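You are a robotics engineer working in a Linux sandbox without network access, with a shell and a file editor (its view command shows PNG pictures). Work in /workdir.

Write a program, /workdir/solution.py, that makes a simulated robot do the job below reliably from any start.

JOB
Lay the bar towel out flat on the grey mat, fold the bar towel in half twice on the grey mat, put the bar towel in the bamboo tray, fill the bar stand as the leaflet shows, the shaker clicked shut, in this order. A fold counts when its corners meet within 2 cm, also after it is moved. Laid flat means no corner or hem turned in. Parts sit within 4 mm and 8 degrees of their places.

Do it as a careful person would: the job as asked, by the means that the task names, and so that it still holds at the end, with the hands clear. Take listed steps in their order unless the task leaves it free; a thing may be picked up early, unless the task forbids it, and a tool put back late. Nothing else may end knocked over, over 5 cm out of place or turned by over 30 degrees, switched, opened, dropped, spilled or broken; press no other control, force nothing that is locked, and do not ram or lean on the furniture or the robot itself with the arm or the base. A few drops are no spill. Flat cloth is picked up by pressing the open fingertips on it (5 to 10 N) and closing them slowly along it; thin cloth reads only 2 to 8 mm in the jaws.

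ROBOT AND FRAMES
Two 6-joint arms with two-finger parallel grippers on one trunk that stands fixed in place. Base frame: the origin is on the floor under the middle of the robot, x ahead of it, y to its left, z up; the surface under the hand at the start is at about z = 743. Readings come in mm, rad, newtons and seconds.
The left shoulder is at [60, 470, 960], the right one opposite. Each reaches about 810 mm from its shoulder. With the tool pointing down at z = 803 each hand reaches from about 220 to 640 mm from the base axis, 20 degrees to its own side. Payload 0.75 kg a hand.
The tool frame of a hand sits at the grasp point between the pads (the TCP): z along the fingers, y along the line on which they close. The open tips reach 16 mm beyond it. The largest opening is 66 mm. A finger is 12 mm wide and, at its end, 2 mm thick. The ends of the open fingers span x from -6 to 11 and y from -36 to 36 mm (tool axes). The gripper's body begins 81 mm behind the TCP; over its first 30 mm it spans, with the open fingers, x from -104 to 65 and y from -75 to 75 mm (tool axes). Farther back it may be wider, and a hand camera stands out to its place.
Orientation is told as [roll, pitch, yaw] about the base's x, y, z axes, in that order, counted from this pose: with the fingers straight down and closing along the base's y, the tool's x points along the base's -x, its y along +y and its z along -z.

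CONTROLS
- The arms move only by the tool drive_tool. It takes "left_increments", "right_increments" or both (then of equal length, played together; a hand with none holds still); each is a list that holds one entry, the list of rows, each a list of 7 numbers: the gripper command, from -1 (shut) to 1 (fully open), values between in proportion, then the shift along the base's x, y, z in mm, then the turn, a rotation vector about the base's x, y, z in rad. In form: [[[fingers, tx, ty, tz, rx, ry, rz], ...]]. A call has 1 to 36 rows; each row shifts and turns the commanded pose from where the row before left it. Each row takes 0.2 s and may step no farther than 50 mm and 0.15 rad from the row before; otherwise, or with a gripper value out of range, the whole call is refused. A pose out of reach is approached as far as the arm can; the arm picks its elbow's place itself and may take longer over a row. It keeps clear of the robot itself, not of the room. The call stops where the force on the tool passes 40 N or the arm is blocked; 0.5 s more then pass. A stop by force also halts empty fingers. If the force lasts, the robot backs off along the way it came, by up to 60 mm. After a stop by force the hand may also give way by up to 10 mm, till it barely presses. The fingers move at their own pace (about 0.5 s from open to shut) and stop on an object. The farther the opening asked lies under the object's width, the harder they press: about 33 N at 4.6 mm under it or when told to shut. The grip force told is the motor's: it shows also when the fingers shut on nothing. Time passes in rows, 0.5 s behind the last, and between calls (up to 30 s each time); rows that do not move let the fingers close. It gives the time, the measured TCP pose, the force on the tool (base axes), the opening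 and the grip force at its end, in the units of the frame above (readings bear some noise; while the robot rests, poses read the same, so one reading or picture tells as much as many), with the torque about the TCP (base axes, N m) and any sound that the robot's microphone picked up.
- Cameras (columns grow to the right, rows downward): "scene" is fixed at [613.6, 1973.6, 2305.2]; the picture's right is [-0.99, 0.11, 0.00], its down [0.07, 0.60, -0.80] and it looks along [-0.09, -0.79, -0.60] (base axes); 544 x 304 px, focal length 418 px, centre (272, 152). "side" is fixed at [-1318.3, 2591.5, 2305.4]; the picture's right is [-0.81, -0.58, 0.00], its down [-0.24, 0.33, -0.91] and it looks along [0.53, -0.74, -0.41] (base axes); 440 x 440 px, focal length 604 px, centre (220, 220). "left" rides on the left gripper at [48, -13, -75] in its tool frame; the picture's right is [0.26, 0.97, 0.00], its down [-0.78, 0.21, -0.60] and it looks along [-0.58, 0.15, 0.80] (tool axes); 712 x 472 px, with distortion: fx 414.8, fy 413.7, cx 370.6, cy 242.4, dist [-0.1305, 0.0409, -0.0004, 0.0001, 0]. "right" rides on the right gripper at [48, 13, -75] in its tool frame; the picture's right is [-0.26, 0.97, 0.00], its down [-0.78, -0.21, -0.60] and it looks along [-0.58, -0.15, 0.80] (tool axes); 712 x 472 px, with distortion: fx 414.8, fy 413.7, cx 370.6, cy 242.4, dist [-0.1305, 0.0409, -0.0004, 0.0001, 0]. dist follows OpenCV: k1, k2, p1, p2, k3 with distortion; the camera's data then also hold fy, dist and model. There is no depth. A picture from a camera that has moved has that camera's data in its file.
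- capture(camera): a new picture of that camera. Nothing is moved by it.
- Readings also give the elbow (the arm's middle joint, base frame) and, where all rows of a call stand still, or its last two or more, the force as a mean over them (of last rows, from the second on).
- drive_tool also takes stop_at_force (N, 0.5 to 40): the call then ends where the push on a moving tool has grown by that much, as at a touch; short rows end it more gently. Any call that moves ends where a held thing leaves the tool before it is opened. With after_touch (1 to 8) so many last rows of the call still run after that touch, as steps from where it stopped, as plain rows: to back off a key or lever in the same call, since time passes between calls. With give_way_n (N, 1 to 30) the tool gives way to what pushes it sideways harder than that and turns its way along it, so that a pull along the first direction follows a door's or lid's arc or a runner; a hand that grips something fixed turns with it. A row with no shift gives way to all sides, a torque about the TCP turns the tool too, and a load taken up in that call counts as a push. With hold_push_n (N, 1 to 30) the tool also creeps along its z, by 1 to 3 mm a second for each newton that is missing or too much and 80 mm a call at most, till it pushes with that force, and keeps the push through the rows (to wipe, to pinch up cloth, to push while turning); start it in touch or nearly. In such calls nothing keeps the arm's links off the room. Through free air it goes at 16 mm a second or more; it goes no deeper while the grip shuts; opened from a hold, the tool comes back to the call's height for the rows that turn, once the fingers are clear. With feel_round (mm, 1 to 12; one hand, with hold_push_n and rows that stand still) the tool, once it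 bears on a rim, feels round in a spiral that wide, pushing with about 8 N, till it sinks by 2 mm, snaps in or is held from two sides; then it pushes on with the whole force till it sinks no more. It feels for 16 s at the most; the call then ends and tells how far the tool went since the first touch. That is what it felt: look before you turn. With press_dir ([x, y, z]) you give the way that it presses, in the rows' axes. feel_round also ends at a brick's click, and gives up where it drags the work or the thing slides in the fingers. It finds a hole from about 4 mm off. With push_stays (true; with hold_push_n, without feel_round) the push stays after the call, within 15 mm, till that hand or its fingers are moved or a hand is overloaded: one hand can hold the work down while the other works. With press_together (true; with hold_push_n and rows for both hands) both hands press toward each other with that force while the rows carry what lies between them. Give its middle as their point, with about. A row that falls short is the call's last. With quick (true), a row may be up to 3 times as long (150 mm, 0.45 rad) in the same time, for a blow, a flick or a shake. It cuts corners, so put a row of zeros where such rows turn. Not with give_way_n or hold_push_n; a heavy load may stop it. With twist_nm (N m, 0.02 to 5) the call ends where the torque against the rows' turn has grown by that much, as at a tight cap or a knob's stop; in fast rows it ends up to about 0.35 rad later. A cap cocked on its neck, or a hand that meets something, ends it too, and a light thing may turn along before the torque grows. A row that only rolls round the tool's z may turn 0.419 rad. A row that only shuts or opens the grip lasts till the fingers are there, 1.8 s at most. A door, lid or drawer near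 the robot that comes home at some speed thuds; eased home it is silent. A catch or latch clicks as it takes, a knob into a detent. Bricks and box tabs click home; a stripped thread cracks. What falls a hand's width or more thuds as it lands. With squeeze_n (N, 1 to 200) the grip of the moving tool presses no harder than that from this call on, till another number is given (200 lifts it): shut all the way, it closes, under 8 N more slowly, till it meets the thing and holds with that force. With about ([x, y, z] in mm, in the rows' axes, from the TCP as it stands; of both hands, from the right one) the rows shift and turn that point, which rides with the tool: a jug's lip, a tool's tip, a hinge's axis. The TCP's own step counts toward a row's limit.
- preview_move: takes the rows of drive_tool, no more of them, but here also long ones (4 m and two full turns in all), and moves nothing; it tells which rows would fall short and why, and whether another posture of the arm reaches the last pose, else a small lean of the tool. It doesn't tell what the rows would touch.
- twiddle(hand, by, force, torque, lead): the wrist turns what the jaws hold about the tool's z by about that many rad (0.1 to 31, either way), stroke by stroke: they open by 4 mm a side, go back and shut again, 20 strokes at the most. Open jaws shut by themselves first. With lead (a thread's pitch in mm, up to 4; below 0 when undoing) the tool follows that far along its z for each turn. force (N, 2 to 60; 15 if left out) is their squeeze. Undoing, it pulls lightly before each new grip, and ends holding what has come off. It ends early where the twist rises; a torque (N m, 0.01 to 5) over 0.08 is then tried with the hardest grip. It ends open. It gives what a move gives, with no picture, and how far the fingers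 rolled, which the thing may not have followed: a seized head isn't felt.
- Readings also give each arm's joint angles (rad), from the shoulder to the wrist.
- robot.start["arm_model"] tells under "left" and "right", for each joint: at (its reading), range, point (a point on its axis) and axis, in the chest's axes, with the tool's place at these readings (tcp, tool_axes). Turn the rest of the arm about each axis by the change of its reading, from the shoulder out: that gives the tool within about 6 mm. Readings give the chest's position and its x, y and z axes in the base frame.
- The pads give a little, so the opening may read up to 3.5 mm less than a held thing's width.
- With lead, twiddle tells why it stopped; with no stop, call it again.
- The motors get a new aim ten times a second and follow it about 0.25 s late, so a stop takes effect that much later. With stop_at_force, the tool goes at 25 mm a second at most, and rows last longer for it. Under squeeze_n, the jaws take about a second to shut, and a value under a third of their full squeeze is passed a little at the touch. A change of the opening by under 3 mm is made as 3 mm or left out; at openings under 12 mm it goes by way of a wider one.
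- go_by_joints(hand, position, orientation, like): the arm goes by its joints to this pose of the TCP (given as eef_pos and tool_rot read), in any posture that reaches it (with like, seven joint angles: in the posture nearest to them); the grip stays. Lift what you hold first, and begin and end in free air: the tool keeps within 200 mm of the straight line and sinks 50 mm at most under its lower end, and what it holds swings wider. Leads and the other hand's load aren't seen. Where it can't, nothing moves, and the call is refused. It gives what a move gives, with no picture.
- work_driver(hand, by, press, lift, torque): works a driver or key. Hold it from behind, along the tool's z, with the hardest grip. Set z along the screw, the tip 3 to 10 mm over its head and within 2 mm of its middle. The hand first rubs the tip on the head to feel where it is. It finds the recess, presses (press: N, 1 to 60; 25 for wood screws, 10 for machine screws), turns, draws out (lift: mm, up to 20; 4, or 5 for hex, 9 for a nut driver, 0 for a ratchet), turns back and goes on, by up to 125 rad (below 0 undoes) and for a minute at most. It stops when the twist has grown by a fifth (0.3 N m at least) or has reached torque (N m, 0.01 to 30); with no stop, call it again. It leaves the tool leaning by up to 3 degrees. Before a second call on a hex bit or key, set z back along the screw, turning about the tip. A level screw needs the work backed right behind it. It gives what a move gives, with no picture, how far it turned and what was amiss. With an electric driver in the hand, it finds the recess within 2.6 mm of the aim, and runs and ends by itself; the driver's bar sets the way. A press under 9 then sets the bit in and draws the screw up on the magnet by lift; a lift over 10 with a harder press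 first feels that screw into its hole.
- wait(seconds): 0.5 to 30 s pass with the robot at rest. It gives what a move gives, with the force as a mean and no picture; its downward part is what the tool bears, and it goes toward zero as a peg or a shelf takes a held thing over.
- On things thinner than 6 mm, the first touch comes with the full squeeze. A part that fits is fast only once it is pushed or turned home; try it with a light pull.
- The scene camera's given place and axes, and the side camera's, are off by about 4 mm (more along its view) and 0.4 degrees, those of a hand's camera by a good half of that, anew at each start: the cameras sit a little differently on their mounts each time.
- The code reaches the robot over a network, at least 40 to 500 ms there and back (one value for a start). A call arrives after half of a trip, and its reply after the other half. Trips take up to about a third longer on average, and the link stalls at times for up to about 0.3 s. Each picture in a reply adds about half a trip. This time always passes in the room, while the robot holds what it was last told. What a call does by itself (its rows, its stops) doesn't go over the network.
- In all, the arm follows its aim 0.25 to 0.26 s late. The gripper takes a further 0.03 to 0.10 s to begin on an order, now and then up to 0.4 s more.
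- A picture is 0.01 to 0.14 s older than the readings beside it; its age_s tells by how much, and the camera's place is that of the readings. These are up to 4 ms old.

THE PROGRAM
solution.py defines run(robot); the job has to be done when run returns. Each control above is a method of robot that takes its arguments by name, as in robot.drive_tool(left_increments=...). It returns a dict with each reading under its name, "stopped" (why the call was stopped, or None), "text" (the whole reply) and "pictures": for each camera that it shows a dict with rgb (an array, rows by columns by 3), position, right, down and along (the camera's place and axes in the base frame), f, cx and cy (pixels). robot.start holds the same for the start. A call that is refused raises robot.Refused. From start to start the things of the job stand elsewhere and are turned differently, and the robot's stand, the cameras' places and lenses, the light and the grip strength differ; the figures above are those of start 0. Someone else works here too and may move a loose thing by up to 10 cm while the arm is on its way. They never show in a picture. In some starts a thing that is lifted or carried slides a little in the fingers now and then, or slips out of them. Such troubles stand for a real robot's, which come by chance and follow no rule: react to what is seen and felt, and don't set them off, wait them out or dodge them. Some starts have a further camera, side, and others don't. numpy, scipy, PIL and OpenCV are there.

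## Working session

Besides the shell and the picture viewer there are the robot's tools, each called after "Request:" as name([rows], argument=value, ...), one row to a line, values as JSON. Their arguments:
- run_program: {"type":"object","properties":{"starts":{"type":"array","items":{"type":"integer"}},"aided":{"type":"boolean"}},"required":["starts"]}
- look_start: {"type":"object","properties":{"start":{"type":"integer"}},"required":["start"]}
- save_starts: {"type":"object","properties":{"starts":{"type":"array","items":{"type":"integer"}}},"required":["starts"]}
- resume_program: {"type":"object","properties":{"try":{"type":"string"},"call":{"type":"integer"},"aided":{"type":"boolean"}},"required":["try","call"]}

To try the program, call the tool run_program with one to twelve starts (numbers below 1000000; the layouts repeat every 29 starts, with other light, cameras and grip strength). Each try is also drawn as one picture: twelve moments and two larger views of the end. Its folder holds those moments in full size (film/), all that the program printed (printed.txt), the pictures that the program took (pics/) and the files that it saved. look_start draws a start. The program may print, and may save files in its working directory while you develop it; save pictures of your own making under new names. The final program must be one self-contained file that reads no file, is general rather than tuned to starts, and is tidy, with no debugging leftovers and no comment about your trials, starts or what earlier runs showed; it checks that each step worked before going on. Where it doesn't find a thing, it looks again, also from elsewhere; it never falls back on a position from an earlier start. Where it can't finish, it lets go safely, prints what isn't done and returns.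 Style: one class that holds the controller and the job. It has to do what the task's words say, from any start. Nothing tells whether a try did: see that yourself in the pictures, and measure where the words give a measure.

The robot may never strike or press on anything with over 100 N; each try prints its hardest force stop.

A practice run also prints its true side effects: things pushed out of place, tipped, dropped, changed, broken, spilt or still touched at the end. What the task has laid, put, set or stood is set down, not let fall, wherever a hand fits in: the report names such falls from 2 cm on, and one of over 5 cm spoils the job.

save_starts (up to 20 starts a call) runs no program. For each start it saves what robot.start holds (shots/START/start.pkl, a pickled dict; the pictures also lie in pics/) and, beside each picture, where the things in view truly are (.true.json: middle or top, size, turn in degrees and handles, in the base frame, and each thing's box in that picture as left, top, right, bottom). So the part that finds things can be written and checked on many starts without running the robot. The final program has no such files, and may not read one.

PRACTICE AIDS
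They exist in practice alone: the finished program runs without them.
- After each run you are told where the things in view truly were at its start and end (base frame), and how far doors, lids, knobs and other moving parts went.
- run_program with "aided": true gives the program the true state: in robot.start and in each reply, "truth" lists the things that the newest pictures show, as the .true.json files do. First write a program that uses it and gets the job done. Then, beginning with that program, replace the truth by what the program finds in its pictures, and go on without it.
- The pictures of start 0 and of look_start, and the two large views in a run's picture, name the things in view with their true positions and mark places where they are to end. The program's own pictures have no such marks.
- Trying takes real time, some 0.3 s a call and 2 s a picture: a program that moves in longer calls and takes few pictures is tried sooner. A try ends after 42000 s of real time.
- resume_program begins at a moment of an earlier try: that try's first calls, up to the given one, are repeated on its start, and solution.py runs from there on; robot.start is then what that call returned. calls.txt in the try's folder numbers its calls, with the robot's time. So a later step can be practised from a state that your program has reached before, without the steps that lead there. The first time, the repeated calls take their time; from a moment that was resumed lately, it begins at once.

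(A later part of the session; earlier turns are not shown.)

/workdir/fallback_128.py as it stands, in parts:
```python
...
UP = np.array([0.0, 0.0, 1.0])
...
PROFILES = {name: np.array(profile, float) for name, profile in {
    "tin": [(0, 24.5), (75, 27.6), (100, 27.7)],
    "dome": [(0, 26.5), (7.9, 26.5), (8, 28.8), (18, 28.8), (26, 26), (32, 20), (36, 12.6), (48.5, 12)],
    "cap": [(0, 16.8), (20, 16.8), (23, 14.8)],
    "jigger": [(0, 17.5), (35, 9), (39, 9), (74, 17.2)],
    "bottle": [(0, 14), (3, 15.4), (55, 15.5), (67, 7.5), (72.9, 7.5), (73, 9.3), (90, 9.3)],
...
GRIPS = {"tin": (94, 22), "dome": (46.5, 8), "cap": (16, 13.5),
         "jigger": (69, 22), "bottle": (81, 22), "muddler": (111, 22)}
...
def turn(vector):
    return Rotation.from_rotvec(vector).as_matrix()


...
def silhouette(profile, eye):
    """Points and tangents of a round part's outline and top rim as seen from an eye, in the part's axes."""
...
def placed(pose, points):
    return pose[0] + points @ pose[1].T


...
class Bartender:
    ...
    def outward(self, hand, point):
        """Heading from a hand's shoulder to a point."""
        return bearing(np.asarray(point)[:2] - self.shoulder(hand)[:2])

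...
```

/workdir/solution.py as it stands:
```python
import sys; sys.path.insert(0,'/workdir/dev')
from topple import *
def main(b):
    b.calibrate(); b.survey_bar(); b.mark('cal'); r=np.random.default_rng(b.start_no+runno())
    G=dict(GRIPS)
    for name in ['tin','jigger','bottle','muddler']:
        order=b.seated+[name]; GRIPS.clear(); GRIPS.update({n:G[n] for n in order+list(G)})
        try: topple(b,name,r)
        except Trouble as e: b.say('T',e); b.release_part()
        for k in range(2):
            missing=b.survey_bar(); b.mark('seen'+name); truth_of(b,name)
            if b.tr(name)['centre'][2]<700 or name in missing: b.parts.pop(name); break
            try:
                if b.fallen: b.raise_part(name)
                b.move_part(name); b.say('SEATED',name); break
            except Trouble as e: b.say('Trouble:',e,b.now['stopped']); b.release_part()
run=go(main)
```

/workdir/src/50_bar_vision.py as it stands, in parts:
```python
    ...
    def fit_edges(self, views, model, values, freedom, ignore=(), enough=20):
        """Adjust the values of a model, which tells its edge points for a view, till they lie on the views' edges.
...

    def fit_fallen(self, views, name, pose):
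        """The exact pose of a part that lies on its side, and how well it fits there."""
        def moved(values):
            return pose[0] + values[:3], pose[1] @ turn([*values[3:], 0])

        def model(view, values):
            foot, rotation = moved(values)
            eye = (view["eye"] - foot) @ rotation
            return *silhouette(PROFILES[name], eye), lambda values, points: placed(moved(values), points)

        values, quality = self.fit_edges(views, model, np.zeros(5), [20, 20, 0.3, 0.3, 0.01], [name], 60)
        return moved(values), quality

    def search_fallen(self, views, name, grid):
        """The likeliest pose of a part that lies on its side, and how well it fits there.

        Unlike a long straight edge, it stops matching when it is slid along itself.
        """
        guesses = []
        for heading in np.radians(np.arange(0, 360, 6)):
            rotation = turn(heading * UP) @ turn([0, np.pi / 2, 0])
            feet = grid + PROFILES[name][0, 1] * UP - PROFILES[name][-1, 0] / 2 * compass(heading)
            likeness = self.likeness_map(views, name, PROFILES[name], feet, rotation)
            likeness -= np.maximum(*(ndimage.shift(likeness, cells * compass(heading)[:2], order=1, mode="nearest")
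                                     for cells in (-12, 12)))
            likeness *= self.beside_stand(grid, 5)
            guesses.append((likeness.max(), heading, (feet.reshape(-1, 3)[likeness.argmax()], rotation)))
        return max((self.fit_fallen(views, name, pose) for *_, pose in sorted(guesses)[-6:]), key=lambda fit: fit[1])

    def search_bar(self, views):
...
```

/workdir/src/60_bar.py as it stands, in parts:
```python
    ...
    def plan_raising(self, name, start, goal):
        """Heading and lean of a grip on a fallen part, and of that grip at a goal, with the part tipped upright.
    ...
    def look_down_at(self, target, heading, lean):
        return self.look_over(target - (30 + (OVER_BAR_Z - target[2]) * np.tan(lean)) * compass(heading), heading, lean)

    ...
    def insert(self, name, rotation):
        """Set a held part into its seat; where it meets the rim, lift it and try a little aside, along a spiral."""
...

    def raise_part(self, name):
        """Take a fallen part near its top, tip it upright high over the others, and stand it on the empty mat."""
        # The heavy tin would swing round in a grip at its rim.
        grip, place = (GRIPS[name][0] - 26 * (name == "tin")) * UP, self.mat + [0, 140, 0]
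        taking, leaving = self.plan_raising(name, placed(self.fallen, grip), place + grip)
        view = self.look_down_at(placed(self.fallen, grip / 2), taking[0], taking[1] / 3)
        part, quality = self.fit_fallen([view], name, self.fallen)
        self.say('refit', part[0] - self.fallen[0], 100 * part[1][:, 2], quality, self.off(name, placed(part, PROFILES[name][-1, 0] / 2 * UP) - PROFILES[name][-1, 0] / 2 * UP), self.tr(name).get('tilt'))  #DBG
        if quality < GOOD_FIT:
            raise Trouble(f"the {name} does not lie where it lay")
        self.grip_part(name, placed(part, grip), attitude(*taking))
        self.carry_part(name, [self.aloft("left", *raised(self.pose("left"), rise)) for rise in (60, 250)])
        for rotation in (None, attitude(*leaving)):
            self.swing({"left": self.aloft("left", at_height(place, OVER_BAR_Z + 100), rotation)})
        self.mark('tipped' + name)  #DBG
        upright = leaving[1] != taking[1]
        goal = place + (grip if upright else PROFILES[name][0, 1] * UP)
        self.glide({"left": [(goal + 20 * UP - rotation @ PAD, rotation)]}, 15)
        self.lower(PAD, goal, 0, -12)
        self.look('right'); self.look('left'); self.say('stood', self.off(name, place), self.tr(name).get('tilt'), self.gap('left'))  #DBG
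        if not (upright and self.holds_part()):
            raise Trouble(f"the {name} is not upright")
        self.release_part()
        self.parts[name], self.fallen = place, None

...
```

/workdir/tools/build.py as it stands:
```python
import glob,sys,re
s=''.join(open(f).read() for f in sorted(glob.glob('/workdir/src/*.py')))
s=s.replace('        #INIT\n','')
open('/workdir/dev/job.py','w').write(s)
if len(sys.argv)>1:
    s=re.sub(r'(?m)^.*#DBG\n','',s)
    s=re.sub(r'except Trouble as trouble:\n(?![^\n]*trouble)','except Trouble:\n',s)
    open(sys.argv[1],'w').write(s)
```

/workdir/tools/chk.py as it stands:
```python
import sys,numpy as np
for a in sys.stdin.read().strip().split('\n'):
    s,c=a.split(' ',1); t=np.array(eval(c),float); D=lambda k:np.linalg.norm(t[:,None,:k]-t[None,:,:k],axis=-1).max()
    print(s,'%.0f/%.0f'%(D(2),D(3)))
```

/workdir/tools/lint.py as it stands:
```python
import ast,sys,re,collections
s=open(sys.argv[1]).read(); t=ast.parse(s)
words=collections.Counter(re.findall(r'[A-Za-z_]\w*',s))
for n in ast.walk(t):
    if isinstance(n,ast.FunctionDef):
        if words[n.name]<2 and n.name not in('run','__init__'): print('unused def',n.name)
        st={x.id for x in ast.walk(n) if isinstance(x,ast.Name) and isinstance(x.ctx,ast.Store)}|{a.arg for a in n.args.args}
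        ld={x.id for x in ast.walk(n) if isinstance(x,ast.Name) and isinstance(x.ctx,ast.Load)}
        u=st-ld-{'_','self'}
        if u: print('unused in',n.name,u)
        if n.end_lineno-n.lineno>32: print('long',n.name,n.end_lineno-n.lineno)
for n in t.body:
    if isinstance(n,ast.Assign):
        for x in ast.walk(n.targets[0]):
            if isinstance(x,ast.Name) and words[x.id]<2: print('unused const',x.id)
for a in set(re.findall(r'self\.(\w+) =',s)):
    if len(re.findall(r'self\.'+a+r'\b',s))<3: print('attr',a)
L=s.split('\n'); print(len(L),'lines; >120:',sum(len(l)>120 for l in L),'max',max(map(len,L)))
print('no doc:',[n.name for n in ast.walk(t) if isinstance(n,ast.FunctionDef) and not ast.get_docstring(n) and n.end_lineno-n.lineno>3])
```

```bash
cd /workdir; python3 - <<'E'
import sys; sys.path.insert(0,'tools'); from ed import F
f=F('50_bar_vision.py')
f.rep('    def fit_fallen(','    def search_fallen(','''    def fit_fallen(self, views, name, guesses):
        """The exact pose of a part that lies on its side, near the best of some guesses, and how well it fits there."""
        def pose(values):
            return guess[0] + values[:3], guess[1] @ turn([*values[3:], 0])

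        def model(view, values):
            foot, rotation = pose(values)
            eye = (view["eye"] - foot) @ rotation
            return *silhouette(PROFILES[name], eye), lambda values, points: placed(pose(values), points)

        fits = []
        for guess in guesses:
            values, quality = self.fit_edges(views, model, np.zeros(5), [20, 20, 0.3, 0.3, 0.01], [name], 60)
            fits.append((pose(values), quality))
        return max(fits, key=lambda fit: fit[1])

''')
f.sub('''        return max((self.fit_fallen(views, name, pose) for *_, pose in sorted(guesses)[-6:]), key=lambda fit: fit[1])
''','''        return self.fit_fallen(views, name, [pose for *_, pose in sorted(guesses)[-6:]])
''')
f=F('60_bar.py')
f.rep('    def raise_part(',"        self.say('refit', part[0]",'''    def raise_part(self, name):
        """Take a fallen part near its top, tip it upright high over the others, and stand it on the empty mat."""
        end_for_end = placed(self.fallen, PROFILES[name][-1, 0] * UP), self.fallen[1] * [1, -1, -1]
        middle = (self.fallen[0] + end_for_end[0]) / 2
        view = self.look_down_at(middle, self.outward("left", middle), 0)
        self.fallen, _ = self.fit_fallen([view], name, [self.fallen, end_for_end])
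        # The heavy tin would swing round in a grip at its rim.
        grip, place = (GRIPS[name][0] - 26 * (name == "tin")) * UP, self.mat + [0, 140, 0]
        taking, leaving = self.plan_raising(name, placed(self.fallen, grip), place + grip)
        part, quality = self.fit_fallen([self.look_down_at(middle, taking[0], taking[1] / 3)], name, [self.fallen])
''')
E
python3 tools/build.py solution.py; python3 tools/lint.py solution.py; wc -l solution.py; (python3 tools/replay.py solution.py 127_start52 & python3 tools/replay.py solution.py 127_start57; wait); diff fallback_128.py solution.py | head -330
```

```text
long fit_arms 33
long fit_edges 36
attr dice
2130 lines; >120: 0 max 120
no doc: ['__init__', 'read_arm', 'place_view', 'arm_angles', 'adopt', 'misses', 'merit', 'merit']
2129 solution.py
127_start57 same to the end; left 0 worst 0
127_start52 same to the end; left 0 worst 0
86c86
< GOOD_FIT = 0.5
---
> GOOD_FIT, SURE_FIT = 0.5, 0.65
379a380
>         self.fallen = None
1504,1506c1505,1507
<     def likeness(self, views, name, profile, feet):
<         """How well the views agree that a round shape stands at each place of a small patch."""
<         middle = feet.mean(0)
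---
>     def likeness(self, views, name, profile, feet, rotation):
>         """How well the views agree that a round shape has its foot at each place of a small patch."""
>         middle, core = feet.mean(0), np.linspace(0, profile[-1, 0] * rotation[:, 2], 8)
1509,1510c1510,1511
<             if in_picture(view, project(view, middle + profile[-1, 0] / 2 * UP), -20):
<                 points, tangents = silhouette(profile, view["eye"] - middle)
---
>             if in_picture(view, project(view, middle + core[-1] / 2), -20):
>                 points, tangents = silhouette(profile, (view["eye"] - middle) @ rotation) @ rotation.T
1512d1512
<                 core = np.linspace(0, profile[-1, 0] * UP, 8)
1522c1522
<     def likeness_map(self, views, name, profile, grid):
---
>     def likeness_map(self, views, name, profile, grid, rotation=np.eye(3)):
1525,1526c1525,1529
<         return np.block([[self.likeness(views, name, profile, tile.reshape(-1, 3)).reshape(20, 20) for tile in band]
<                          for band in tiles])
---
>         return np.block([[self.likeness(views, name, profile, tile.reshape(-1, 3), rotation).reshape(20, 20)
>                           for tile in band] for band in tiles])
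> 
>     def beside_stand(self, points, margin=0.0):
>         return (np.abs((points - self.stand[:3]) @ turn(self.stand[3] * UP))[..., :2] > STAND_HALF + margin).any(-1)
1531,1532c1534
<         aside = (np.abs((crossing - self.stand[:3]) @ turn(self.stand[3] * UP))[:, :2] > STAND_HALF).any(1)
<         seen = aside | (points[:, 2] > self.stand[2] - 6)
---
>         seen = self.beside_stand(crossing) | (points[:, 2] > self.stand[2] - 6)
1636a1639,1670
>     def fit_fallen(self, views, name, guesses):
>         """The exact pose of a part that lies on its side, near the best of some guesses, and how well it fits there."""
>         def pose(values):
>             return guess[0] + values[:3], guess[1] @ turn([*values[3:], 0])
> 
>         def model(view, values):
>             foot, rotation = pose(values)
>             eye = (view["eye"] - foot) @ rotation
>             return *silhouette(PROFILES[name], eye), lambda values, points: placed(pose(values), points)
> 
>         fits = []
>         for guess in guesses:
>             values, quality = self.fit_edges(views, model, np.zeros(5), [20, 20, 0.3, 0.3, 0.01], [name], 60)
>             fits.append((pose(values), quality))
>         return max(fits, key=lambda fit: fit[1])
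> 
>     def search_fallen(self, views, name, grid):
>         """The likeliest pose of a part that lies on its side, and how well it fits there.
> 
>         Unlike a long straight edge, it stops matching when it is slid along itself.
>         """
>         guesses = []
>         for heading in np.radians(np.arange(0, 360, 6)):
>             rotation = turn(heading * UP) @ turn([0, np.pi / 2, 0])
>             feet = grid + PROFILES[name][0, 1] * UP - PROFILES[name][-1, 0] / 2 * compass(heading)
>             likeness = self.likeness_map(views, name, PROFILES[name], feet, rotation)
>             likeness -= np.maximum(*(ndimage.shift(likeness, cells * compass(heading)[:2], order=1, mode="nearest")
>                                      for cells in (-12, 12)))
>             likeness *= self.beside_stand(grid, 5)
>             guesses.append((likeness.max(), heading, (feet.reshape(-1, 3)[likeness.argmax()], rotation)))
>         return self.fit_fallen(views, name, [pose for *_, pose in sorted(guesses)[-6:]])
> 
1638c1672,1675
<         """Find the stand and the loose parts anywhere beside the mat. Tells the names of what was not found."""
---
>         """Find the stand and the loose parts anywhere beside the mat. Tells the names of what was not found.
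> 
>         The part whose turn it is may have slipped from the fingers, into its seat or onto its side.
>         """
1642c1679
<         free = (np.abs((grid - self.stand[:3]) @ turn(self.stand[3] * UP))[..., :2] > STAND_HALF + 5).any(2)
---
>         free = self.beside_stand(grid, 5)
1649c1686
<         quality = {}
---
>         quality, self.fallen = {}, None
1653c1690
<             if name == loose[0] and fits[0][1] < GOOD_FIT + 0.15:
---
>             if name == loose[0] and fits[0][1] < SURE_FIT:
1655a1693,1696
>             if name == loose[0] and quality[name] < SURE_FIT:
>                 pose, fit = self.search_fallen(views, name, grid[:180, :200])
>                 if fit > quality[name] + 0.05:
>                     self.fallen, self.parts[name], quality[name] = pose, pose[0], fit
1742a1784,1797
>     def grip_merit(self, name, place, heading, lean):
>         """How well the arm reaches a grip on a part at a place, and clears the things around it."""
>         pose = grip_pose(name, place, heading, lean)
>         postures = [self.reach("left", raised(pose, rise)) for rise in (-10, 30, 70)]
>         if any(joints is None or abs(joints[5]) > 2.8 for joints in postures):
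>             return -np.inf
>         # A leaning hand cannot pass through a straight wrist without a flip of the forearm.
>         if np.ptp(postures, axis=0).max() > 1 or lean and postures[0][4] < 0.15:
>             return -np.inf
>         room = self.grip_room(name, place, heading, lean)
>         stretch = norm(placed(pose, -200 * UP) - self.shoulder("left"))
>         return (min(room, 14) + min(room, 30) / 8 - max(stretch - 560, 0) / 10
>                 - wrap(heading - self.outward("left", place)) ** 2 / 2)
> 
1745,1757d1799
<         def merit(place, heading, lean):
<             pose = grip_pose(name, place, heading, lean)
<             postures = [self.reach("left", raised(pose, rise)) for rise in (-10, 30, 70)]
<             if any(joints is None or abs(joints[5]) > 2.8 for joints in postures):
<                 return -np.inf
<             # A leaning hand cannot pass through a straight wrist without a flip of the forearm.
<             if np.ptp(postures, axis=0).max() > 1 or lean > 0 and postures[0][4] < 0.15:
<                 return -np.inf
<             room = self.grip_room(name, place, heading, lean)
<             stretch = norm(placed(pose, -200 * UP) - self.shoulder("left"))
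<             return (min(room, 14) + min(room, 30) / 8 - max(stretch - 560, 0) / 10
<                     - wrap(heading - self.outward("left", place)) ** 2 / 2)
< 
1761c1803
<             taking = np.array([merit(self.parts[name], heading - (twist or 0), lean) for heading in headings])
---
>             taking = [self.grip_merit(name, self.parts[name], heading - (twist or 0), lean) for heading in headings]
1763,1764c1805,1806
<                 first = taking.argmax() if twist is None else i
<                 total = taking[first] + merit(goal, heading, lean) - 8 * lean
---
>                 first = np.argmax(taking) if twist is None else i
>                 total = taking[first] + self.grip_merit(name, goal, heading, lean) - 8 * lean
1770a1813,1838
>     def plan_raising(self, name, start, goal):
>         """Heading and lean of a grip on a fallen part, and of that grip at a goal, with the part tipped upright.
> 
>         Where no such grip has room, the part stays on its side and is only turned to suit the next try.
>         """
>         def merit(grip, heading, lean):
>             points = placed((grip, attitude(heading, lean)), body - PAD)
>             # The leaflet leans back from behind the mat's far edge.
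>             ahead = (points - self.mat) @ [1, 0, -0.5] - MAT_HALF[0]
>             if self.room(points, [name]) < 8 or points[:, 2].min() < MAT_Z + 10 or ahead.max() > 50:
>                 return -np.inf
>             return self.grip_merit(name, grip - GRIPS[name][0] * UP, heading, lean) - 4 * lean ** 2
> 
>         body = np.array([point - back * UP for point in hand_shape(0) if point[2] < -70 for back in (0, 45, 90, 135)])
>         plans = []
>         for way in (1, -1):
>             for lean in np.arange(-0.85, 0.9, 0.1):
>                 taking, tipped = (bearing(-way * self.fallen[1][:, 2]), lean), lean - way * np.pi / 2
>                 ends = [(merit(goal, heading, tipped), heading, tipped) for heading in np.radians(range(0, 360, 10))]
>                 best, *leaving = max(ends + [(-5, self.outward("left", goal) + np.pi / 2, lean)])
>                 plans.append((merit(start, *taking) + best, taking, leaving))
>         total, *plan = max(plans)
>         if total < -5:
>             raise Trouble(f"the {name} has fallen where it cannot be picked up")
>         return plan
> 
1836,1840c1904,1906
<     def take_part(self, name, heading, lean):
<         """Grip a part after a last look at it, and note its pose in the tool frame."""
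<         self.check_part(name, self.look_down_at(self.parts[name] + GRIPS[name][0] / 2 * UP, heading, lean))
<         foot, height = self.parts[name], GRIPS[name][0]
<         position, rotation = grip_pose(name, foot, heading, lean)
---
>     def grip_part(self, name, grip, rotation):
>         """Come down on a part and grip it at a point of its axis."""
>         position = grip - rotation @ PAD
1845c1911
<             if self.lower(PAD, foot + (height + rise) * UP, 0, 0) > 6:
---
>             if self.lower(PAD, grip + rise * UP, 0, 0) > 6:
1852a1919,1924
> 
>     def take_part(self, name, heading, lean):
>         """Grip an upright part after a last look at it, and note its pose in the tool frame."""
>         height = GRIPS[name][0]
>         self.check_part(name, self.look_down_at(self.parts[name] + height / 2 * UP, heading, lean))
>         self.grip_part(name, self.parts[name] + height * UP, attitude(heading, lean))
1854c1926
<         foot = (foot - position) @ rotation
---
>         foot = (self.parts[name] - position) @ rotation
1944a2017,2041
>     def raise_part(self, name):
>         """Take a fallen part near its top, tip it upright high over the others, and stand it on the empty mat."""
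>         end_for_end = placed(self.fallen, PROFILES[name][-1, 0] * UP), self.fallen[1] * [1, -1, -1]
>         middle = (self.fallen[0] + end_for_end[0]) / 2
>         view = self.look_down_at(middle, self.outward("left", middle), 0)
>         self.fallen, _ = self.fit_fallen([view], name, [self.fallen, end_for_end])
>         # The heavy tin would swing round in a grip at its rim.
>         grip, place = (GRIPS[name][0] - 26 * (name == "tin")) * UP, self.mat + [0, 140, 0]
>         taking, leaving = self.plan_raising(name, placed(self.fallen, grip), place + grip)
>         part, quality = self.fit_fallen([self.look_down_at(middle, taking[0], taking[1] / 3)], name, [self.fallen])
>         if quality < GOOD_FIT:
>             raise Trouble(f"the {name} does not lie where it lay")
>         self.grip_part(name, placed(part, grip), attitude(*taking))
>         self.carry_part(name, [self.aloft("left", *raised(self.pose("left"), rise)) for rise in (60, 250)])
>         for rotation in (None, attitude(*leaving)):
>             self.swing({"left": self.aloft("left", at_height(place, OVER_BAR_Z + 100), rotation)})
>         upright = leaving[1] != taking[1]
>         goal = place + (grip if upright else PROFILES[name][0, 1] * UP)
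>         self.glide({"left": [(goal + 20 * UP - rotation @ PAD, rotation)]}, 15)
>         self.lower(PAD, goal, 0, -12)
>         if not (upright and self.holds_part()):
>             raise Trouble(f"the {name} is not upright")
>         self.release_part()
>         self.parts[name], self.fallen = place, None
> 
1996a2094,2095
>                     if self.fallen:
>                         self.raise_part(name)
```

```bash
cd /workdir && cp solution.py fallback_133.py && wc -l solution.py && python3 tools/lint.py solution.py; ls
```

```text
2129 solution.py
long fit_arms 33
long fit_edges 36
attr dice
2130 lines; >120: 0 max 120
no doc: ['__init__', 'read_arm', 'place_view', 'arm_angles', 'adopt', 'misses', 'merit', 'merit']
data
dev
fallback_070.py
fallback_090.py
fallback_092.py
fallback_121.py
fallback_122.py
fallback_124.py
fallback_125.py
fallback_127.py
fallback_128.py
fallback_133.py
pics
runs
shots
solution.py
src
src_046
src_060
src_067
src_068
src_128
start0
tools
view
```

```bash
cd /workdir; python3 tools/build.py /tmp/chk.py; cmp /tmp/chk.py solution.py && echo same
```

```text
same
```

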